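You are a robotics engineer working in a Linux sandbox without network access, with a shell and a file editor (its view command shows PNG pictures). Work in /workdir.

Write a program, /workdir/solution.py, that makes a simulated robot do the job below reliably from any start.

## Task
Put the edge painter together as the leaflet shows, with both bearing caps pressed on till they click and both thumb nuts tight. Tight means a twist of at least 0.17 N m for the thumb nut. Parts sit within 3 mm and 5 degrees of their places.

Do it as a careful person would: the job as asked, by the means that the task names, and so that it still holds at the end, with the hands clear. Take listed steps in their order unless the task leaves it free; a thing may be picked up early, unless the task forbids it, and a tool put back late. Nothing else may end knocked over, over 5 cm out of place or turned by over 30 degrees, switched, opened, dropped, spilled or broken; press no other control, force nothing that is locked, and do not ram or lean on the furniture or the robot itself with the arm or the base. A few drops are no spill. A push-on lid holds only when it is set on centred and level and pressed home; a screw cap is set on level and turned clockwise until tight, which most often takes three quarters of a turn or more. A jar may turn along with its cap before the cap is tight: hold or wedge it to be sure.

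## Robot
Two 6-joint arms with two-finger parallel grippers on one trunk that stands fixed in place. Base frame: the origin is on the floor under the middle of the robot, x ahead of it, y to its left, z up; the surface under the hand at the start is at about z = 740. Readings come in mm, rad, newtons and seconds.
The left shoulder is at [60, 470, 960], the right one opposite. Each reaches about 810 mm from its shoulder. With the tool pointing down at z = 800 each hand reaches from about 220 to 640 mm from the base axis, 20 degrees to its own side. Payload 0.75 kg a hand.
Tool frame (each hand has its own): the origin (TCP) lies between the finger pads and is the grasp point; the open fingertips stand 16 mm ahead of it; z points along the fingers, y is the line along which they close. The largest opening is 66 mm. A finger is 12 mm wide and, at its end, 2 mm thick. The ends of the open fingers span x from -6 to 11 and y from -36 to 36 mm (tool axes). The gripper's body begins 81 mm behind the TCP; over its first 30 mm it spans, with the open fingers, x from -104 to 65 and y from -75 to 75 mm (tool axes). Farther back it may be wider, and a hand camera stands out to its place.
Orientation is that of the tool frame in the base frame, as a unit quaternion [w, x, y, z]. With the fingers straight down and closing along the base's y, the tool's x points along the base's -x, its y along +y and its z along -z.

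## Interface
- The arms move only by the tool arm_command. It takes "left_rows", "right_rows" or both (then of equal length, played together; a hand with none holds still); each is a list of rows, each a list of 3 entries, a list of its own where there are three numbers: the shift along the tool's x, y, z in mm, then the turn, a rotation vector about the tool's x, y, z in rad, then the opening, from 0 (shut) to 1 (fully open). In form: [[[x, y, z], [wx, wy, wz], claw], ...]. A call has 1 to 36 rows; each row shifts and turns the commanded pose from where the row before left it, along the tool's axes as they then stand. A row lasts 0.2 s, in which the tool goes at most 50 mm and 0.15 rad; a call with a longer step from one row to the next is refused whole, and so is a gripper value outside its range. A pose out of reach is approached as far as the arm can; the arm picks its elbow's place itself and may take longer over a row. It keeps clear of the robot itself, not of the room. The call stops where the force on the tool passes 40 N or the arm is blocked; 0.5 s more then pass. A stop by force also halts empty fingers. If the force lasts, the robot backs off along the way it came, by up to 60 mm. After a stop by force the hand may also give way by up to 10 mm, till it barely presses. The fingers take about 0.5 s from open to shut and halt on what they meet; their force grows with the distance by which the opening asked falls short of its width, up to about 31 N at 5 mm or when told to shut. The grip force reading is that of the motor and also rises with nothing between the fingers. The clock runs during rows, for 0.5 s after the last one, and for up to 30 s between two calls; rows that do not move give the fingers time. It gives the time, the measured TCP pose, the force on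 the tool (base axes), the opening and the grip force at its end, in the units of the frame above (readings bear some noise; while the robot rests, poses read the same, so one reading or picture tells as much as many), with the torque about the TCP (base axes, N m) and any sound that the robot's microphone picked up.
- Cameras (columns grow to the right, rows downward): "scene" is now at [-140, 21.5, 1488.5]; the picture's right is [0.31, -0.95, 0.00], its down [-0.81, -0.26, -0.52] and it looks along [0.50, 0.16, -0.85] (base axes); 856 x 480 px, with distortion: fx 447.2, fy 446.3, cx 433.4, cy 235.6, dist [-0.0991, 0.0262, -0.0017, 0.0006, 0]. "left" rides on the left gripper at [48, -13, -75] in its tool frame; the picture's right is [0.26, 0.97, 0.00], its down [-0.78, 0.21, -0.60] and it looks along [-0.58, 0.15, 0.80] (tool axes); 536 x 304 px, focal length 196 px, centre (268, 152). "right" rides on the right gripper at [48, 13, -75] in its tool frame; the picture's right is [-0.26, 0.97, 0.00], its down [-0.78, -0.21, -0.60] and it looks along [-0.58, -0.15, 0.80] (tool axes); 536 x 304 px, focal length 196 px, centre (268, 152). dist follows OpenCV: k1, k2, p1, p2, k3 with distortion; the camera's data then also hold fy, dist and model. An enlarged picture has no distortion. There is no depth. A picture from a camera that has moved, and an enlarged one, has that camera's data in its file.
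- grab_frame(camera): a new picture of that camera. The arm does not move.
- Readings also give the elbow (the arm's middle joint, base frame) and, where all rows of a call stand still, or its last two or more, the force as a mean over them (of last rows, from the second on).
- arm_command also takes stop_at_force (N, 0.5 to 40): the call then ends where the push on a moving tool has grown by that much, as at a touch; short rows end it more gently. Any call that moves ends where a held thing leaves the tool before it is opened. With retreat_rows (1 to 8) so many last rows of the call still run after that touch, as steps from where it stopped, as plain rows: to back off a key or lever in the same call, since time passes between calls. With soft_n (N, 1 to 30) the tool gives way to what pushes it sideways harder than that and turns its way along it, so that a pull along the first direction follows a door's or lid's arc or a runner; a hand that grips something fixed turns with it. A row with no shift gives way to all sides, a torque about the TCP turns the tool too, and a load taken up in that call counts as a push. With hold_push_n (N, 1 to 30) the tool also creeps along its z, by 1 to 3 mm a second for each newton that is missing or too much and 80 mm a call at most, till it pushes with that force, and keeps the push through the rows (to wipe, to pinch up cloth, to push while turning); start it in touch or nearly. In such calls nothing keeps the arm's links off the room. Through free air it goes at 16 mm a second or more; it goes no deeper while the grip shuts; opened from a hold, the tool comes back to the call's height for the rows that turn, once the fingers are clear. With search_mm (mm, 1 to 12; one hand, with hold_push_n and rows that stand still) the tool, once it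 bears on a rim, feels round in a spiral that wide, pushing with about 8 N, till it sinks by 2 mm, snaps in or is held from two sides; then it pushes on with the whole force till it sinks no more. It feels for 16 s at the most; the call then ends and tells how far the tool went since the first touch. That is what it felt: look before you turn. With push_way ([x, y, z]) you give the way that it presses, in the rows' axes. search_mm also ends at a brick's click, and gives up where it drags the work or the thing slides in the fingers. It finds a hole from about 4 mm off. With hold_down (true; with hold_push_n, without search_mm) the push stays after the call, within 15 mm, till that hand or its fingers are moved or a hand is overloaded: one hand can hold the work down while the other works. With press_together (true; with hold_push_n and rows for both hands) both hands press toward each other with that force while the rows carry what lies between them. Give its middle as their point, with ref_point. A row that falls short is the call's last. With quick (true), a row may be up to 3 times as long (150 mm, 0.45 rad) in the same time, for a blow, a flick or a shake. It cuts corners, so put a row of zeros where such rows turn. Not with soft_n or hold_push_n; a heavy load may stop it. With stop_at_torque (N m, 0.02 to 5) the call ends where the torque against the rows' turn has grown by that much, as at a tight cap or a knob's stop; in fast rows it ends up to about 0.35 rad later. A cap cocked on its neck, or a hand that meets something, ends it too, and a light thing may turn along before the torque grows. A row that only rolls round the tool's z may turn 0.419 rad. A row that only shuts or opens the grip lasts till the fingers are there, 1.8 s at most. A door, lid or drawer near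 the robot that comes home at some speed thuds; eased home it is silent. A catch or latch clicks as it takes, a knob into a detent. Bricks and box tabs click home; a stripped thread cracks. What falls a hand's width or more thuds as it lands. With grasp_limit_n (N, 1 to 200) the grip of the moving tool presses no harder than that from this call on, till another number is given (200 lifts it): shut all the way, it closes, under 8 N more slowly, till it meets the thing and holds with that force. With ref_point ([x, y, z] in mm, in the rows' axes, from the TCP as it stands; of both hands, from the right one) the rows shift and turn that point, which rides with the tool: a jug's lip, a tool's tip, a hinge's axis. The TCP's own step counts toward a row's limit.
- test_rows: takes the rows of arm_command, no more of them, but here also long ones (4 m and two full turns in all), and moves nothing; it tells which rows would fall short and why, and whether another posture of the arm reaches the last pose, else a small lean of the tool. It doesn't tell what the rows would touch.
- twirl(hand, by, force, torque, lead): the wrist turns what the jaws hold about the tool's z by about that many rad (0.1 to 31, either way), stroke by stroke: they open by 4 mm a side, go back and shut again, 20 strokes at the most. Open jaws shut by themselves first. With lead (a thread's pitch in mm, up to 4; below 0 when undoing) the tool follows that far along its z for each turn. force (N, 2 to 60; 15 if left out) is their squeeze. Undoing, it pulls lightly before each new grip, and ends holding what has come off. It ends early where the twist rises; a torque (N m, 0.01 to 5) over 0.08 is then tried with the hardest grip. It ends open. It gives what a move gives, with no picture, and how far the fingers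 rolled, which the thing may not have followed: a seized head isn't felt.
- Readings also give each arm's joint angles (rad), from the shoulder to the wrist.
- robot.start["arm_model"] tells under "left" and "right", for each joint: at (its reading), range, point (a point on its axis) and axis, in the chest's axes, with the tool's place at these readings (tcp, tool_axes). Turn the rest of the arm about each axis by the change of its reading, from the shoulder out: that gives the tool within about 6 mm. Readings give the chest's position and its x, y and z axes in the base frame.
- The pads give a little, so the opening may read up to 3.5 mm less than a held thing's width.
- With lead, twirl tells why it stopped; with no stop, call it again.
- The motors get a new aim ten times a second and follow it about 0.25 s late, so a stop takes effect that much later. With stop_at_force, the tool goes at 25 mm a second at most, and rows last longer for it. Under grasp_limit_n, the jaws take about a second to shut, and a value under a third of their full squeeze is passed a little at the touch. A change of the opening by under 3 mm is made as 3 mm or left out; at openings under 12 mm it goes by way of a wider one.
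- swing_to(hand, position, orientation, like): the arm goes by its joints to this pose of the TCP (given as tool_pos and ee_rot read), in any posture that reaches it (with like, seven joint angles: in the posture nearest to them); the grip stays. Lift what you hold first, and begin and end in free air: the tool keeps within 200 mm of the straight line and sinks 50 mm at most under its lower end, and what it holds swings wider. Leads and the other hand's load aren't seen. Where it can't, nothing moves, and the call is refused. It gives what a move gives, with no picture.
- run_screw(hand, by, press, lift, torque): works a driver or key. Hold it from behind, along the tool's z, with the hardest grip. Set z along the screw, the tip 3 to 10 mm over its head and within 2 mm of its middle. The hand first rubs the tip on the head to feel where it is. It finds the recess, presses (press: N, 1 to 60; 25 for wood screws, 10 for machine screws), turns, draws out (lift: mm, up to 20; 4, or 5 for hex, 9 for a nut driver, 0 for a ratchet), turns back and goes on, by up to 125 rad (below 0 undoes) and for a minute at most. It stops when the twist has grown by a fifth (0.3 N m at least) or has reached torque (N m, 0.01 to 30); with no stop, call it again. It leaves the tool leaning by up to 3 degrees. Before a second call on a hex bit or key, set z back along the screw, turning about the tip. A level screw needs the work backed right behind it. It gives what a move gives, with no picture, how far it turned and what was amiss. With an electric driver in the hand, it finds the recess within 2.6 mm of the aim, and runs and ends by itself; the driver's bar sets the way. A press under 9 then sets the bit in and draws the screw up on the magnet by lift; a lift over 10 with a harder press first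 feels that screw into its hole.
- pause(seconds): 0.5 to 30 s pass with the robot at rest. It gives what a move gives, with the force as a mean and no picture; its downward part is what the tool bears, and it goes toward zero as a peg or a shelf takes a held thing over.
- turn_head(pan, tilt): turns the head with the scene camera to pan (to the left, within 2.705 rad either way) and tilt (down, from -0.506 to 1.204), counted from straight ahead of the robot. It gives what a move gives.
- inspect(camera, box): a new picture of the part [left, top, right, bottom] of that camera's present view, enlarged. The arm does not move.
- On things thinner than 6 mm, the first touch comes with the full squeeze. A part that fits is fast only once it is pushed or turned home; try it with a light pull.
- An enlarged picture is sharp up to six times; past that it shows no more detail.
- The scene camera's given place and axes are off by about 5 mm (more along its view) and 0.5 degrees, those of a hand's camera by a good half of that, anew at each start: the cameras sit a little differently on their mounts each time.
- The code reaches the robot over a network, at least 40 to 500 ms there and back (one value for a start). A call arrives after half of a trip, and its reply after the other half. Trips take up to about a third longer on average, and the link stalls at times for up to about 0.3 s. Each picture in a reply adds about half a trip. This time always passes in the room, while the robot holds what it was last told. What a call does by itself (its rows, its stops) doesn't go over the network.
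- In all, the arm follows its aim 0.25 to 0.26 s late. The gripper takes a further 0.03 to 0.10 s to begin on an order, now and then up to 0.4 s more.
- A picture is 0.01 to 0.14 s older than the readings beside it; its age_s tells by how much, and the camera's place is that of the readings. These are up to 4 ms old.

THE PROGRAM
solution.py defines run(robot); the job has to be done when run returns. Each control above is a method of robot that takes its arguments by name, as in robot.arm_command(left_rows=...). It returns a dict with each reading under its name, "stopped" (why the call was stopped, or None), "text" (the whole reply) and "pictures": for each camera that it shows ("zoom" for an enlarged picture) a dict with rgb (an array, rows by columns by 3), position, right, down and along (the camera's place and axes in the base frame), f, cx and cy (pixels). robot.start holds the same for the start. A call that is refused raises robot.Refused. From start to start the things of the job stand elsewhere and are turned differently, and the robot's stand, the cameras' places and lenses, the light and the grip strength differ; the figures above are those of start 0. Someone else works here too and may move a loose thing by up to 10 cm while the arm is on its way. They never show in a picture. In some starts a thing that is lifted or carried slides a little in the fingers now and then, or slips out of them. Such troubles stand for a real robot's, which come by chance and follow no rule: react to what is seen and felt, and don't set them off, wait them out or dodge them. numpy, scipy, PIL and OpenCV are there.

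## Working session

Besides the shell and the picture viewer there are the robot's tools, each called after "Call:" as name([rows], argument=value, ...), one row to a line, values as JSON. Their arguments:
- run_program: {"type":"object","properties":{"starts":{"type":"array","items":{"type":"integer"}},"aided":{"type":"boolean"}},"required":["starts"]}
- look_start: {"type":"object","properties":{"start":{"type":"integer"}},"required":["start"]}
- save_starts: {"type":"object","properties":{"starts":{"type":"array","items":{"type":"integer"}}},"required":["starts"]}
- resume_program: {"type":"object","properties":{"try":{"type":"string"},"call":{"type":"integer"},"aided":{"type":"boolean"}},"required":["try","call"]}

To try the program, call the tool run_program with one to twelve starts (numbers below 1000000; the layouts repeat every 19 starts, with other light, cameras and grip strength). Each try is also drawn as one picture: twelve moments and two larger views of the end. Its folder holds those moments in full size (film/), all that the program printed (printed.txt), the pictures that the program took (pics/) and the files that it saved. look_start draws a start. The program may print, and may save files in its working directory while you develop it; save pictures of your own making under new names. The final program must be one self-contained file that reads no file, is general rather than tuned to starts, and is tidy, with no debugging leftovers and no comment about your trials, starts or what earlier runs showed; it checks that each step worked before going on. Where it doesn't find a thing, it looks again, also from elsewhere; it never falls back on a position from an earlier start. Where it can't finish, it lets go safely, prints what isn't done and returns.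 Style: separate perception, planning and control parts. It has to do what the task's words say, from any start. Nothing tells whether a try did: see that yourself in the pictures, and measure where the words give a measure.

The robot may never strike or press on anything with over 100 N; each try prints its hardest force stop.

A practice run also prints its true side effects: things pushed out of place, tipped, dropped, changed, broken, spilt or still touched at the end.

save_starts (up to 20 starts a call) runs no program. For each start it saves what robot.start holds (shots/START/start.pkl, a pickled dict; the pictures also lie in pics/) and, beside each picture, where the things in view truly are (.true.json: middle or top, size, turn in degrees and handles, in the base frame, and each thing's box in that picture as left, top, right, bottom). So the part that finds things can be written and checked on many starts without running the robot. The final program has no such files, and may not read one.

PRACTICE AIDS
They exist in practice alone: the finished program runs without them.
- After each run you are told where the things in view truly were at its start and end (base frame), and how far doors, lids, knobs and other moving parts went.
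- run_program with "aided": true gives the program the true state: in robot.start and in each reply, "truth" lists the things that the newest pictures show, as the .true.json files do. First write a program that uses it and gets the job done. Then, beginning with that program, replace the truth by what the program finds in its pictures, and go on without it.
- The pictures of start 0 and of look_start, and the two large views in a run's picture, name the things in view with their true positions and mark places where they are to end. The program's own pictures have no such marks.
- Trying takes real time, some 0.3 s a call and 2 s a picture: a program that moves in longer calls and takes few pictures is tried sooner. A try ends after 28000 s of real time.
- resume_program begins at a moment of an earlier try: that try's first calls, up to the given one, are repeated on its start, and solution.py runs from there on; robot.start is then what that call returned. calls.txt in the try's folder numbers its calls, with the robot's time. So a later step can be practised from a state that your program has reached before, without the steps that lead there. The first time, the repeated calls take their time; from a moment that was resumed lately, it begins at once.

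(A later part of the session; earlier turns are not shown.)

```bash
cd /workdir && cat src/d_parts.py
```

```text
def bearing_posts(shape, half, inner, outer, foot, top, slot):
    """Two posts across the y axis, each with a slot for the roller's axle that ends at the height slot."""
    outline = [(foot, -half), (top, -half), (top, -3.5), (slot, -3.5), (slot, 3.5), (top, 3.5), (top, half), (foot, half)]
    for near, far in ((inner, outer), (-outer, -inner)):
        shape.prism(outline, 1, near, far, 0.5)
        shape.block((-half, near, 0), (half, far, slot), 0.4)
        for side in (1, -1):
            shape.block((3.5 * side, near, 0), (half * side, far, top), 0.4)


def frame_shape():
    shape = Shape(2.0)
    shape.box((-80, -42, 0), (80, 42, 12), 1.0, (0.6, 1, 1))
    bearing_posts(shape, 15, 18.5, 28.5, 12, 45.5, 35.5)
    for k in (1, -1):
        for x in (9, -9):
            shape.cylinder((x, 23.5 * k, 45.5), (x, 23.5 * k, 52), 1.5, (0, 0.4, 0.3), 1.0)
        shape.cylinder((62 * k, 28 * k, 12), (62 * k, 28 * k, 50), 8, (0.3, 1, 1.5))
        shape.cylinder((62 * k, 28 * k, 50), (62 * k, 28 * k, 65), 2.9, (0, 1, 0.5), 1.5)
        shape.box((31 * k - 2, -15, 12), (31 * k + 2, 15, 16), 0.3, (0.3, 0.5, 1))
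    return shape


def trough_shape():
    shape = Shape(1.5)
    shape.prism([(-28, -18), (28, -18), (28, 18), (-28, 18)], 2, 0, 22, 1.0, corner=3)
    shape.prism([(-25, -15), (-25, 15), (25, 15), (25, -15)], 2, 0, 22, 0.8, (0, 0, 1), 1.5)
    for k in (1, -1):
        shape.block((25 * k, -16, 0), (28 * k, 16, 22), 0.6)
        shape.block((-26, 15 * k, 0), (26, 18 * k, 22), 0.6)
    shape.block((-26, -16, 0), (26, 16, 3), 0.6)
    return shape


def wiper_shape():
    shape = Shape(1.0)
    shape.prism([(0, -8.5), (22, -8.5), (22, 8.5), (0, 8.5), (0, 2), (9, 2), (9, -2), (0, -2)], 1, -14.5, 14.5, 0.4)
    shape.block((-8.5, -14.5, 9), (8.5, 14.5, 22), 0.35)
    for k in (1, -1):
        shape.block((2 * k, -14.5, 0), (8.5 * k, 14.5, 22), 0.35)
    return shape


def roller_shape():
    shape = Shape(1.5)
    shape.cylinder((0, -12, 0), (0, 12, 0), 16.1, rounding=1.0)
    for k in (1, -1):
        shape.cylinder((0, 12 * k, 0), (0, 17.2 * k, 0), 4, (0.5, 1, 0.5), 0.5)
        shape.cylinder((0, 17.2 * k, 0), (0, 28 * k, 0), 2.95, (0, 1, 1), 0.3)
    return shape


def cradle_shape():
    shape = Shape(1.5)
    shape.box((-25, -30, 0), (25, 30, 4.7), 0.8, (0.6, 1, 1))
    bearing_posts(shape, 12, 20, 28.2, 4.7, 27.7, 21)
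    return shape


def cap_shape():
    shape = Shape(0.8)
    shape.box((-15, -5, -6), (15, 5, 6), 0.3, corner=2)
    for x in (9, -9):
        shape.ring(np.array([x, 0, -6]), -EZ, 2.4, True, 0.4)
    return shape


def deck_shape():
    shape = Shape(2.0)
    for k in (1, -1):
        outline = k * np.array([(30, -17, 0), (76.3, -17, 0), (76.3, 40.8, 0), (48, 40.8, 0), (48, 17, 0), (30, 17, 0)])
        for a, b in zip(outline, outline[1:]):
            out = unit(np.cross(b - a, EZ))
            shape.edge(a + 3 * EZ, b + 3 * EZ, EZ, out, trim=3)
            shape.edge(a, b, -EZ, out, weight=0.3, trim=3)
        shape.edge((14.2 * k, -13, 3), (14.2 * k, 13, 3), EZ, -k * EX)
        shape.ring(np.array([62 * k, 28 * k, 3]), EZ, 3.2, True, 1.5)
        shape.block((14.2 * k, -17, 0), (76.3 * k, 17, 3))
        shape.block((48 * k, 0, 0), (76.3 * k, 40.8 * k, 3))
        shape.box((-30, 15.35 * k - 1.65, 0), (30, 15.35 * k + 1.65, 16.7), 0.4, (0.3, 1, 1))
    return shape


def nut_shape():
    shape = Shape(0.8)
    shape.cylinder((0, 0, -7), (0, 0, 7), 10.9, rounding=0.6)
    for k in (1, -1):
        shape.ring(7 * k * EZ, k * EZ, 3.3, True)
    return shape


def mat_shape():
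    """The cutting mat of this workplace, about its middle, and the near parts of the two mats beside it."""
    shape = Shape(5.0)
    for low, high, first in ((-240, 240, -180), (270, 750, 310), (-780, -300, -720)):
        shape.prism([(-200, low), (200, low), (200, high), (-200, high)], 2, -1, 0, weights=(0, 0, 1))
        for x in (-188, *range(-170, 140, 50)):
            shape.edge((x, low + 14, 0), (x, high - 14, 0), EZ, EZ, kind=Shape.LINE)
        for y in (low + 12, high - 12, *range(first, high - 15, 50)):
            shape.edge((-186, y, 0), (160, y, 0), EZ, EZ, kind=Shape.LINE)
    x, y = shape.samples[:, :2].T
    shape.samples = shape.samples[(x < 165) & (y > -345) & (y < 420)]
    return shape


class Gripper:
    """The hand, in the axes of its tool."""
    TIP, TIP_HALF_WIDTH, WIDEST = np.array([4.1, 0.0, 15.35]), 4.7, 66.0
    _shapes = {}

    @classmethod
    def shape(cls, gap):
        gap = round(gap * 5) / 5
        if gap not in cls._shapes:
            shape = cls._shapes[gap] = Shape(1.5)
            for side in (1, -1):
                cls._add_finger(shape, side, gap)
            shape.block((-104, -75, -120), (65, 75, -81), 25)
            shape.block((-50, -50, -250), (50, 50, -120))
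        return cls._shapes[gap]

    @staticmethod
    def _add_finger(shape, side, gap):
        def point(x, z, thickness=0.0):
            return np.array([x, side * (gap / 2 - 0.2 + 0.098 * (15.35 - z) + thickness), z])

        front, back, heel = point(8.7, 15.35), point(-0.55, 15.35), point(-21.95, -45)
        outer, knuckle = point(8.7, 15.35, 3.5), point(19.7, -32.75, 15.7)
        for a, b, weight in ((front, back, 2), (back, heel, 1), (outer, outer + 0.6 * (knuckle - outer), 1),
                             (point(1.5, 2), point(10.3, -37.1), 0.5)):
            shape.edge(a, b, 0, 0, 0, weight, Shape.BARREL)
        shape.solid([front, back, outer, point(-0.55, 15.35, 2), point(-24.5, -53), point(-24.5, -53, 19), point(19.7, -32.75),
                     knuckle, point(17.6, -53), point(17.6, -53, 19)], -1.0)
        shape.block(point(9.6, -37, 0.5), point(25.6, -53, 20), -0.5)
        shape.block(point(-24, -50), point(20, -81, 19))


class Pinch:
    """A way to hold a thing, from any side round the line along which the fingers close.

    The fingers aim at a point. reach tells how far past it their tips may go: toward the bottom and the other three
    sides in turn, or one figure for all sides. Only a pinch that fits can put the thing on its seat.
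    """

    def __init__(self, close, width, point, reach, dislike=0.0, fits=True):
        self.close, self.width, self.point, self.reach, self.dislike, self.fits = close, width, point, reach, dislike, fits

    def grips(self):
        """Poses of the tool in the thing's axes."""
        bottom = -EZ if abs(self.close[2]) < 0.5 else -EX
        sides = [rot(self.close * k * np.pi / 2) @ bottom for k in range(4)]
        for step, close in itertools.product(range(48), (self.close, -self.close)):
            ahead = rot(self.close * step * np.pi / 24) @ bottom
            axes = np.column_stack([np.cross(close, ahead), close, ahead])
            depth = self.reach if np.isscalar(self.reach) else min(
                (room - Gripper.TIP_HALF_WIDTH * abs(side @ axes[:, 0])) / (side @ ahead)
                for side, room in zip(sides, self.reach) if side @ ahead > 0.1)
            yield pose(self.point + depth * ahead - axes @ Gripper.TIP, axes)


class Kind:
    """What is known of one kind of thing.

    rests: its poses on the table; it may be put down in the first few, its stages. twins: turns after which it looks
    the same. axle: the axis about which it is round.
    """

    def __init__(self, name, shape, rests, pinches=(), stages=1, twins=(np.eye(4), turn(EZ, np.pi)), axle=None):
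        self.name, self.shape, self.twins, self.axle = name, shape, twins, axle
        self.rests = [shift(z=-apply(r, shape.skin)[:, 2].min()) @ r for r in rests]
        self.stages = self.rests[:stages]
        self.radius = np.linalg.norm(shape.skin[:, :2], axis=1).max()
        self.grips, self.widths, self.dislikes, self.misfits = np.zeros((0, 4, 4)), np.zeros(0), np.zeros(0), np.zeros(0)
        for pinch in pinches:
            for grip in pinch.grips():
                self.add_grip(grip, pinch)

    def add_grip(self, grip, pinch):
        self.grips, self.widths = np.concatenate([self.grips, [grip]]), np.r_[self.widths, pinch.width]
        self.dislikes, self.misfits = np.r_[self.dislikes, pinch.dislike], np.r_[self.misfits, 0 if pinch.fits else np.inf]


UPRIGHT, ON_SIDE, ON_END, OVERTURNED = np.eye(4), turn(EX, np.pi / 2), turn(EY, np.pi / 2), turn(EX, np.pi)
FRAME = Kind("frame", frame_shape(), [UPRIGHT], [
    Pinch(EY, 57, (0, 0, 30), (6, 8, 6, 8)), *(Pinch(EX, 30, (0, y, 32), (6, 4, 6, 4), 3.0) for y in (23.5, -23.5))])
TROUGH = Kind("trough", trough_shape(), [UPRIGHT, ON_SIDE, OVERTURNED], [
    Pinch(EX, 56, (0, 0, 12), (4, 10, 6, 10)), Pinch(EY, 36, (0, 0, 11), (6, 10, 6, 10), fits=False)], 2)
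WIPER = Kind("wiper", wiper_shape(), [UPRIGHT, ON_END, ON_SIDE, OVERTURNED], [
    Pinch(EX, 17, (0, 0, 13), (5, 9, 6, 9)), Pinch(EY, 29, (0, 0, 15), (4, 5, 4, 5), 0.2)], 3)
ROLLER = Kind("roller", roller_shape(), [UPRIGHT], [
    Pinch(EY, 24, (0, 0, 0), -7.0), Pinch(EX, 32, (0, 0, 0), (6, 9, 6, 9), 3.0, False)], axle=EY)
CRADLE = Kind("cradle", cradle_shape(), [UPRIGHT])
CAP = Kind("bearing cap", cap_shape(), [UPRIGHT, ON_SIDE, OVERTURNED], [
    Pinch(EX, 30, (0, 0, 0), (3.5, 2.8, 3.5, 2.8)), Pinch(EY, 10, (0, 0, 0), (3.5, 10, 3.5, 10), 0.5, False),
    Pinch(EZ, 12, (0, 0, 0), (10, 2.8, 10, 2.8), 0.5, False)], 2)
DECK = Kind("deck", deck_shape(), [UPRIGHT], [
    Pinch(EY, 34, (0, 0, 10), (0.5, 20, 4, 20)), *(Pinch(EY, 34, (x, 0, 9), (6, 10, 4, 10), 2.0, False) for x in (20, -20))])
NUT = Kind("thumb nut", nut_shape(), [UPRIGHT, ON_SIDE], [
    Pinch(rot(EZ * k * np.pi / 4) @ EY, 22, (0, 0, 0), (4, 7, 4, 7), 0.5, False) for k in range(4)], twins=(UPRIGHT, OVERTURNED), axle=EZ)
for eighth in range(8):
    NUT.add_grip(turn(EZ, eighth * np.pi / 4) @ OVERTURNED @ shift(z=4 - Gripper.TIP[2]), Pinch(EY, 22, (0, 0, 0), 4))
MAT = mat_shape()

SEATS = {TROUGH: [shift(z=12)], WIPER: [shift(26.5, 0, 25), shift(-26.5, 0, 25)], ROLLER: [shift(z=38.5)],
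         CAP: [shift(0, 23.5, 51.5), shift(0, -23.5, 51.5)], DECK: [shift(z=50)], NUT: [shift(62, 28, 60), shift(-62, -28, 60)]}
```

```bash
cd /workdir && cat src/e_fit.py src/f_world.py src/g_calib.py src/h_sight.py
```

```text
# ======================================================================== perception: fitting models to pictures

class Picture:
    """A picture without distortion, with its lens and the pose that the robot gives for its camera."""

    def __init__(self, data):
        self.rgb = np.asarray(data["rgb"], np.float32)
        self.f = float(data["f"])
        self.centre = np.array([data["cx"], data["cy"]], float) - 0.5
        u, _, v = np.linalg.svd(np.column_stack([data["right"], data["down"], data["along"]]))
        self.camera = pose(data["position"], u @ v)
        self.size = np.array(self.rgb.shape[1::-1])
        if data.get("dist") is not None:
            lens = np.array([[self.f, 0, self.centre[0]], [0, data.get("fy", self.f), self.centre[1]], [0, 0, 1]])
            ideal = lens.copy()
            ideal[1, 1] = self.f
            self.rgb = cv2.undistort(self.rgb, lens, np.asarray(data["dist"], float), None, ideal)
        self.tone = 16 * np.sqrt(cv2.GaussianBlur(self.rgb, (0, 0), 0.6).clip(0) + 4)
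        self.drift = np.eye(4)
        self._evidence = {}

    def project(self, points):
        """Pixels of points that are given in the camera's axes."""
        return self.centre + self.f * points[..., :2] / np.maximum(points[..., 2:], 1.0)

    def rays(self, pixels):
        flat = (np.asarray(pixels, float) - self.centre) / self.f
        return np.concatenate([flat, np.ones(flat.shape[:-1] + (1,))], -1)

    def contains(self, pixels, margin=0):
        return ((pixels >= margin) & (pixels <= self.size - 1 - margin)).all(-1)

    def sample(self, image, pixels):
        grid = pixels.reshape(len(pixels), -1, 2).astype(np.float32)
        values = cv2.remap(image, grid, None, cv2.INTER_LINEAR, borderMode=cv2.BORDER_REPLICATE)
        return values.reshape(pixels.shape[:-1] + image.shape[2:])

    def evidence(self, reach):
        """For each of eight directions, a map of how clearly an edge of that direction runs within reach."""
        if reach not in self._evidence:
            right, down = (cv2.Sobel(self.tone, cv2.CV_32F, *d, scale=1 / 8) for d in ((1, 0), (0, 1)))
            slopes = [np.linalg.norm(np.cos(a) * down - np.sin(a) * right, axis=2) for a in np.arange(8) * np.pi / 8]
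            disc = cv2.getStructuringElement(cv2.MORPH_ELLIPSE, (2 * (reach // 2) + 1,) * 2)
            maps = []
            for k in range(8):
                edge = cv2.GaussianBlur(slopes[k] - 1.5 * slopes[k - 4], (0, 0), 0.8).clip(0)
                edge = cv2.GaussianBlur(cv2.dilate(edge ** 2 / (edge ** 2 + 2.5 ** 2), disc), (0, 0), 0.5 * reach)
                maps.append(edge - 0.6 * cv2.blur(edge, (8 * reach + 1,) * 2))
            self._evidence[reach] = np.pad(np.array(maps), ((0, 0), (1, 1), (1, 1)))
        return self._evidence[reach]

    def agreement(self, views, points, along, weight, reach):
        """How well edge samples agree with the picture when each of many poses carries them into the camera's axes."""
        maps, scores = self.evidence(reach), []
        points, along = points.astype(np.float32), along.astype(np.float32)
        for part in np.array_split(views.astype(np.float32), 1 + len(views) * len(points) // 200000):
            seen, way = part[:, :3, :3] @ points.T + part[:, :3, 3:], part[:, :3, :3] @ along.T
            flat = seen[:, :2] / np.maximum(seen[:, 2:], 1.0)
            way = way[:, :2] - flat * way[:, 2:]
            direction = np.rint(np.arctan2(way[:, 1], way[:, 0]) * (8 / np.pi)).astype(int) % 8
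            column, row = ((self.f * flat[:, k] + (self.centre[k] + 1.5)).clip(0, self.size[k] + 1).astype(int) for k in (0, 1))
            scores.append(maps[direction, row, column] @ weight)
        return np.concatenate(scores) / max(weight.sum(), 1e-6)


class Body:
    """A shape at a pose. With a covariance a fit may move it; a body that is not shown only hides others."""

    def __init__(self, shape, place, covariance=None, shown=True):
        self.shape, self.pose, self.prior, self.shown = shape, place, place, shown
        self.covariance = covariance
        self.information = None if covariance is None else np.linalg.inv(covariance)
        self.support, self.count = 0.0, 0


class Traces:
    """For one picture: the visible edge samples of all bodies, and the edges found across each of them."""
    PEAKS = 5

    def __init__(self, picture, camera, bodies, reach, stride=1):
        self.picture = picture
        to_camera = inv(camera.pose @ picture.drift)
        blockers = bodies + [camera] * (camera.shape is not None)
        eyes = [inv(to_camera @ body.pose)[:3, 3] for body in blockers]
        blocks = []
        for index, body in enumerate(bodies):
            if not body.shown or not len(body.shape.samples):
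                continue
            points, along, weight, kind, outline = (c[::stride] for c in body.shape.seen_from(eyes[index]))
            seen = apply(to_camera @ body.pose, points)
            keep = np.flatnonzero((seen[:, 2] > 25) & picture.contains(picture.project(seen), 3))
            for other, eye in zip(blockers, eyes):
                keep = keep[~other.shape.hides(apply(inv(other.pose) @ body.pose, points[keep]), eye)]
            pixels = picture.project(seen[keep])
            ahead = picture.project(apply(to_camera @ body.pose, points[keep] + 0.1 * along[keep])) - pixels
            apart = np.linalg.norm(ahead, axis=1) * 10 * body.shape.spacing * stride
            blocks.append(np.column_stack([np.full(len(keep), index), points[keep], pixels, unit(ahead),
                                           weight[keep] * np.clip(apart / 4, 0.2, 1.0), kind[keep], outline[keep], along[keep]]))
        table = np.vstack(blocks) if blocks else np.zeros((0, 14))
        self.body, self.points, self.pixels = table[:, 0].astype(int), table[:, 1:4], table[:, 4:6]
        self.along, self.weight = table[:, 6:8], table[:, 8]
        self.across = self.along[:, ::-1] * [1, -1]
        self.line, self.outline, self.direction = table[:, 9] == Shape.LINE, table[:, 10] > 0, table[:, 11:]
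        if len(table) and reach:
            self._search(int(np.ceil(reach)) + 3)

    def _search(self, reach):
        steps = np.arange(-reach, reach + 1.0)
        grid = (self.pixels[:, None, None] + steps[None, :, None, None] * self.across[:, None, None]
                + np.arange(-2.4, 2.5, 1.2)[None, None, :, None] * self.along[:, None, None])
        profile = self.picture.sample(self.picture.tone, grid).mean(2)
        slope = np.linalg.norm(profile[:, 3:-1] - profile[:, 1:-3], axis=2) / 2
        grey = profile.mean(2)
        ridge = 2.5 * (grey[:, 2:-2] - np.maximum(grey[:, 4:], grey[:, :-4]) * 0.5 - (grey[:, 4:] + grey[:, :-4]) * 0.25)
        response = np.where(self.line[:, None], ridge, slope)
        left, mid, right = response[:, :-2], response[:, 1:-1], response[:, 2:]
        height = np.where((mid > left) & (mid >= right), mid.clip(0), 0)
        place = steps[3:-3] + 0.5 * (left - right) / np.minimum(left - 2 * mid + right, -1e-6)
        best = np.argsort(-height, 1)[:, :self.PEAKS + reach // 6]
        height = np.take_along_axis(height, best, 1)
        self.found = np.take_along_axis(place, best, 1).clip(-reach, reach)
        self.strength = height ** 2 / (height ** 2 + 5.0 ** 2) * np.sqrt(height / (height.max(1, keepdims=True) + 1e-6))

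    def linearise(self, camera, bodies):
        """Each sample's shift across its edge since the search, and how that grows as its body or the camera moves."""
        places = np.array([body.pose for body in bodies])[self.body]
        lever = np.einsum("nij,nj->ni", places[:, :3, :3], self.points)
        world = lever + places[:, :3, 3]
        view = camera.pose @ self.picture.drift
        seen = apply(inv(view), world)
        moved = ((self.picture.project(seen) - self.pixels) * self.across).sum(1)
        depth = np.maximum(seen[:, 2:], 1.0)
        gradient = self.picture.f / depth * np.column_stack([self.across, -(self.across * seen[:, :2] / depth).sum(1)])
        gradient = gradient @ view[:3, :3].T
        return (moved, np.hstack([gradient, np.cross(lever, gradient)]),
                -np.hstack([gradient, np.cross(world - camera.pose[:3, 3], gradient)]))

    def match(self, moved, blur):
        """The distance from each sample to the edge that suits it, and the trust in that edge."""
        gaps = self.found - moved[:, None]
        liking = self.strength * np.exp(-0.5 * (gaps / blur) ** 2)
        total = liking.sum(1)
        return (liking * gaps).sum(1) / (total + 1e-9), total / (total + 0.15)


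def fit(pictures, camera, bodies, blurs=(5.0, 3.0, 1.8, 1.1)):
    """Moves the camera and the bodies, as far as their spreads allow, till their edges lie on the pictures' edges.

    All pictures come from the same camera pose. Each body is told which share of its edges was found.
    """
    free = [b for b in [camera] + bodies if b.information is not None]
    slot = {id(b): slice(6 * k, 6 * k + 6) for k, b in enumerate(free)}
    traces, normal = [], np.eye(6 * len(free))
    for blur in blurs:
        traces = [Traces(p, camera, bodies, 2.5 * blur + 1, 2 if blur > 2.5 else 1) for p in pictures]
        traces = [t for t in traces if len(t.body)]
        for _ in range(5):
            normal, right = np.zeros((6 * len(free),) * 2), np.zeros(6 * len(free))
            for b in free:
                normal[slot[id(b)], slot[id(b)]] = b.information
                right[slot[id(b)]] = b.information @ offset(b.prior, b.pose)
            for trace in traces:
                moved, by_body, by_camera = trace.linearise(camera, bodies)
                gap, trust = trace.match(moved, blur)
                jacobian = np.zeros((len(gap), len(right)))
                if id(camera) in slot:
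                    jacobian[:, slot[id(camera)]] = by_camera
                for index, b in enumerate(bodies):
                    if id(b) in slot:
                        jacobian[trace.body == index, slot[id(b)]] = by_body[trace.body == index]
                weighted = jacobian * (trust * trace.weight / blur ** 2)[:, None]
                normal += weighted.T @ jacobian
                right += weighted.T @ gap
            step = np.linalg.solve(normal, right)
            for b in free:
                b.pose = nudged(b.pose, 1.3 * step[slot[id(b)]])
    covariance = np.linalg.inv(normal)
    for b in free:
        b.covariance = covariance[slot[id(b)], slot[id(b)]]
    hits, totals, counts = np.zeros((3, len(bodies)))
    for trace in traces:
        trust = trace.match(trace.linearise(camera, bodies)[0], 0.9)[1]
        hits += np.bincount(trace.body, trust * trace.weight, len(bodies))
        totals += np.bincount(trace.body, trace.weight, len(bodies))
        counts += np.bincount(trace.body, minlength=len(bodies))
    for b, hit, total, count in zip(bodies, hits, totals, counts):
        b.support, b.count = hit / max(total, 1e-6), int(count)
    camera.support, camera.count = hits.sum() / max(totals.sum(), 1e-6), int(counts.sum())


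def scattered(places, covariance, count, random):
    """Poses drawn at random round the given ones."""
    steps = random.multivariate_normal(np.zeros(6), covariance, count * len(places))
    steps[::count] = 0
    result = np.repeat(places, count, 0)
    result[:, :3, :3] = Rotation.from_rotvec(steps[:, 3:]).as_matrix() @ result[:, :3, :3]
    result[:, :3, 3] += steps[:, :3]
    return result


def wide_fit(pictures, camera, bodies, mover, tries=3000):
    """A fit in which the mover, the camera or a body, may be far off. The first picture is searched for it."""
    random = np.random.default_rng(0)
    trace = Traces(pictures[0], camera, bodies, 0)
    own = np.flatnonzero([mover is camera or bodies[k] is mover for k in trace.body])
    if len(own) < 8:
        return fit(pictures, camera, bodies)
    own = own[::1 + len(own) // 400]
    places = np.array([body.pose if mover is camera else np.eye(4) for body in bodies])[trace.body[own]]
    points = np.einsum("nij,nj->ni", places[:, :3, :3], trace.points[own]) + places[:, :3, 3]
    along = np.einsum("nij,nj->ni", places[:, :3, :3], trace.direction[own])
    best = mover.pose[None]
    for scale, count, reach, keep in ((1.2, tries, 6, 24), (0.3, tries // 24, 4, 12), (0.12, tries // 24, 2, 4)):
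        guesses = scattered(best, scale ** 2 * mover.covariance, count, random)
        views = np.linalg.inv(guesses) if mover is camera else inv(camera.pose) @ guesses
        scores = pictures[0].agreement(views, points, along, trace.weight[own], reach)
        if len(best) > 1:
            champions = scores.reshape(-1, count).argmax(1) + count * np.arange(len(best))
            guesses, scores = guesses[champions], scores[champions]
        best = guesses[np.argsort(-scores)[:keep]]
    starts, results = [body.pose for body in bodies], []
    for guess in [mover.pose, *best]:
        for body, start in zip(bodies, starts):
            body.pose = start
        mover.pose = guess
        fit(pictures[:1], camera, bodies, (3.0, 1.8, 1.1))
        miss = offset(mover.pose, mover.prior)
        results.append((mover.support - 0.002 * miss @ mover.information @ miss, [b.pose for b in [camera] + bodies]))
    for body, place in zip([camera] + bodies, max(results, key=lambda result: result[0])[1]):
        body.pose = place
    fit(pictures, camera, bodies, (3.0, 1.8, 1.1))



# ======================================================================== perception: what is where

class Thing:
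    """One part. It is loose on the table, in a hand, or seated on the frame at the pose seat."""
    FLAT = spread((1.0, 1.0, 0.1), (0.1, 0.1, 1.5))

    def __init__(self, kind):
        self.kind, self.pose, self.covariance = kind, None, None
        self.seat, self.holder, self.seen = None, None, False

    def put(self, place, covariance):
        self.pose, self.covariance = place, covariance

    @property
    def loose(self):
        return self.pose is not None and self.seat is None and self.holder is None


class World:
    """The workplace: the mat, the parts, and the room that they leave."""
    TABLE = 740.0

    def __init__(self):
        self.mat = None
        self.frame, self.trough, self.wiper, self.roller, self.cradle, self.deck = map(Thing, (FRAME, TROUGH, WIPER, ROLLER, CRADLE, DECK))
        self.caps, self.nuts = [Thing(CAP), Thing(CAP)], [Thing(NUT), Thing(NUT)]
        self.things = [self.frame, self.trough, self.wiper, self.deck, self.cradle, self.roller, *self.caps, *self.nuts]

    def assembly(self, without=None):
        """The frame with what is seated on it, as one shape."""
        shape = Shape(FRAME.shape.spacing).join(FRAME.shape, np.eye(4))
        for thing in self.things:
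            if thing.seat is not None and thing is not without:
                shape.join(thing.kind.shape, thing.seat)
        return shape

    def standing(self, without=None):
        """The things that stand on the table, each with its shape."""
        return [(thing, self.assembly(without) if thing is self.frame else thing.kind.shape)
                for thing in self.things if thing.loose and thing is not without]

    def room(self, points):
        """How far each point keeps from the table, the robot's base plate, the leaflets and the neighbours' work."""
        x, y, z = np.moveaxis(apply(inv(self.mat), points), -1, 0)
        plate = np.maximum(points[..., 0] - 195, points[..., 2] - 850)
        return np.minimum.reduce([z, plate, 0.8 * (170 + 0.72 * z - x), np.maximum(300 - y, z - 32), np.maximum(y + 350, z - 60)])

    def clearance(self, shape, place, standing):
        """The room that a shape at a pose has among the standing things."""
        return min([shape.clearance(other, inv(place) @ thing.pose) for thing, other in standing], default=np.inf)


class Calibration:
    """A Kalman filter for where a tool truly is at given joint readings.

    Its state: the joints' offsets, their bending under load, errors in the poses of the shoulder and of the
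    fingers, and a rest that fades as the arm moves on.
    """
    OFFSETS, BENDING, SHOULDER, FINGERS, REST = slice(0, 6), slice(6, 12), slice(12, 18), slice(18, 24), slice(24, 30)
    REST_SPREAD = spread(0.6, 0.12)

    def __init__(self, linkage):
        self.linkage = linkage
        self.state = np.zeros(30)
        self.covariance = np.diag(np.r_[np.array([0.8, 0.8, 0.8, 2.5, 2.5, 2.5, 0.001, 0.08, 0.15, 0.5, 0.5, 0.001]) * DEG, np.zeros(18)] ** 2)
        for block, covariance in ((self.SHOULDER, spread(5, 0.3)), (self.FINGERS, spread(0.7, 0.2)), (self.REST, self.REST_SPREAD)):
            self.covariance[block, block] = covariance

    def _ends(self, state):
        shoulder = pose(self.linkage.shoulder)
        return nudged(shoulder, state[self.SHOULDER]) @ inv(shoulder), nudged(np.eye(4), state[self.FINGERS])

    def tool(self, q, state=None):
        state = self.state if state is None else state
        before, after = self._ends(state)
        bent = q + state[self.OFFSETS] + state[self.BENDING] * self.linkage.loads(q)
        return nudged(before @ self.linkage.tool(bent) @ after, state[self.REST])

    def rough_joints(self, tools):
        before, after = self._ends(self.state)
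        typical = self.state[self.OFFSETS] + self.state[self.BENDING] * np.array([0, 7, 3.3, 0, 0, 0])
        return self.linkage.joints(inv(before) @ tools @ inv(after)) - typical

    def joints(self, tool):
        """The readings at which the tool has this pose; NaN if it is out of reach."""
        before, after = self._ends(self.state)
        bent = self.linkage.joints(inv(before) @ nudged(tool, -self.state[self.REST]) @ inv(after))
        return bent - self.state[self.OFFSETS] - self.state[self.BENDING] * self.linkage.loads(np.nan_to_num(bent))

    def fade(self, travel):
        kept = np.exp(-travel / 0.5)
        self.state[self.REST] *= kept
        self.covariance[self.REST] *= kept
        self.covariance[:, self.REST] *= kept
        self.covariance[self.REST, self.REST] += (1 - kept ** 2) * self.REST_SPREAD

    def doubt(self, amount):
        self.covariance[self.REST, self.REST] += amount * spread(3, 0.7)

    def _slopes(self, q, mount):
        camera = self.tool(q) @ mount
        return np.column_stack([offset(self.tool(q, self.state + 1e-4 * step) @ mount, camera) * 1e4 for step in np.eye(30)])

    def camera(self, q, mount):
        """The pose of the hand's camera, and its covariance."""
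        slopes = self._slopes(q, mount)
        return self.tool(q) @ mount, slopes @ self.covariance @ slopes.T

    def learn(self, q, mount, camera):
        """Takes in the camera's fitted pose."""
        slopes = self._slopes(q, mount)
        expected = slopes @ self.covariance @ slopes.T
        gain = self.covariance @ slopes.T @ np.linalg.inv(expected)
        for _ in range(3):
            self.state += gain @ offset(camera.pose, self.tool(q) @ mount)
        self.covariance -= gain @ (expected - camera.covariance) @ gain.T
        self.covariance = (self.covariance + self.covariance.T) / 2


def zoom_box(picture, points, most):
    """A box of the picture's own proportions round points that are given in the camera's axes."""
    pixels = picture.project(points).clip(0, picture.size)
    low, high = pixels.min(0), pixels.max(0)
    size = picture.size * np.clip(((high - low) / picture.size).max(), 1 / most, 0.6)
    corner = ((low + high - size) / 2).clip(0, picture.size - size)
    return [int(v) for v in (*corner, *(corner + size))]


class Sight:
    """Looks through the hand cameras. Each look corrects the arm's calibration and the poses of the things in view."""
    FOUND = 0.42

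    def __init__(self, robot, world):
        self.robot, self.world = robot, world

    def _shoot(self, arm, focus):
        """A whole picture and an enlarged one of the focus, points in the tool's axes."""
        whole = Picture(self.robot.grab_frame(camera=arm.hand)["pictures"][arm.hand])
        arm.note_camera(whole.camera)
        box = zoom_box(whole, apply(inv(arm.mount), focus), 4)
        zoom = Picture(self.robot.inspect(camera=arm.hand, box=box)["pictures"]["zoom"])
        zoom.drift = inv(whole.camera) @ zoom.camera
        return [whole, zoom]

    def find_mount(self, arm):
        """Refines the camera's place on the hand from the edges of the fingers."""
        pictures = self._shoot(arm, corners((-5, -arm.gap / 2 - 6, -5), (12, arm.gap / 2 + 6, 20)))
        camera, fingers = Body(None, arm.mount, arm.mount_covariance), Body(Shape(1.5), np.eye(4))
        fingers.shape.samples = Gripper.shape(arm.gap).samples
        wide_fit(pictures, camera, [fingers], camera, 1000)
        if fingers.support > self.FOUND:
            arm.mount, arm.mount_covariance = camera.pose, camera.covariance
        return fingers.support > self.FOUND

    def look(self, arm, focus):
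        """Looks at the focus, points in the room. Tells whether the view made sense."""
        pictures = self._shoot(arm, apply(inv(arm.tool()), focus))
        hand = Shape(1).join(Gripper.shape(arm.gap), inv(arm.mount), False)
        if arm.held:
            hand.join(arm.held.kind.shape, inv(arm.mount) @ arm.hold, False)
        standing = self.world.standing()
        for doubt in (0, 1, 4):
            arm.calibration.doubt(doubt)
            camera = Body(hand, *arm.calibration.camera(arm.q, arm.mount))
            bodies = [Body(MAT, self.world.mat)] + [Body(shape, t.pose, t.covariance) for t, shape in standing]
            if doubt or np.trace(camera.covariance[:3, :3]) > 3.0 ** 2:
                wide_fit(pictures, camera, bodies, camera)
            else:
                fit(pictures[:1], camera, bodies, (4.0, 2.5, 1.6))
                fit(pictures, camera, bodies, (3.0, 1.8, 1.1))
            if camera.support > 0.6:
                break
        if camera.support < self.FOUND or camera.count < 100:
            return False
        arm.calibration.learn(arm.q, arm.mount, camera)
        for (thing, _), body in zip(standing, bodies[1:]):
            thing.seen = body.count >= 20 and body.support > self.FOUND
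            if thing.seen:
                thing.put(body.pose, body.covariance + spread((0.2, 0.2, 0.03), (0.03, 0.03, 0.15)))
        self.last = pictures, camera, bodies
        return True

    def measure(self, arm, shape, place, covariance, wide=False, in_hand=False):
        """Fits one more shape to the last look, and gives its body."""
        pictures, camera, bodies = self.last
        body = Body(shape, place, covariance)
        others = [Body(b.shape, b.pose, shown=False) for b in bodies]
        fixed = Body(Shape(1).join(Gripper.shape(arm.gap), inv(arm.mount), False) if in_hand else camera.shape, camera.pose)
        if wide:
            wide_fit(pictures[::-1], fixed, [body] + others, body, 2000)
        else:
            fit(pictures[::-1], fixed, [body] + others, (3.0, 1.8, 1.1))
        return body
```

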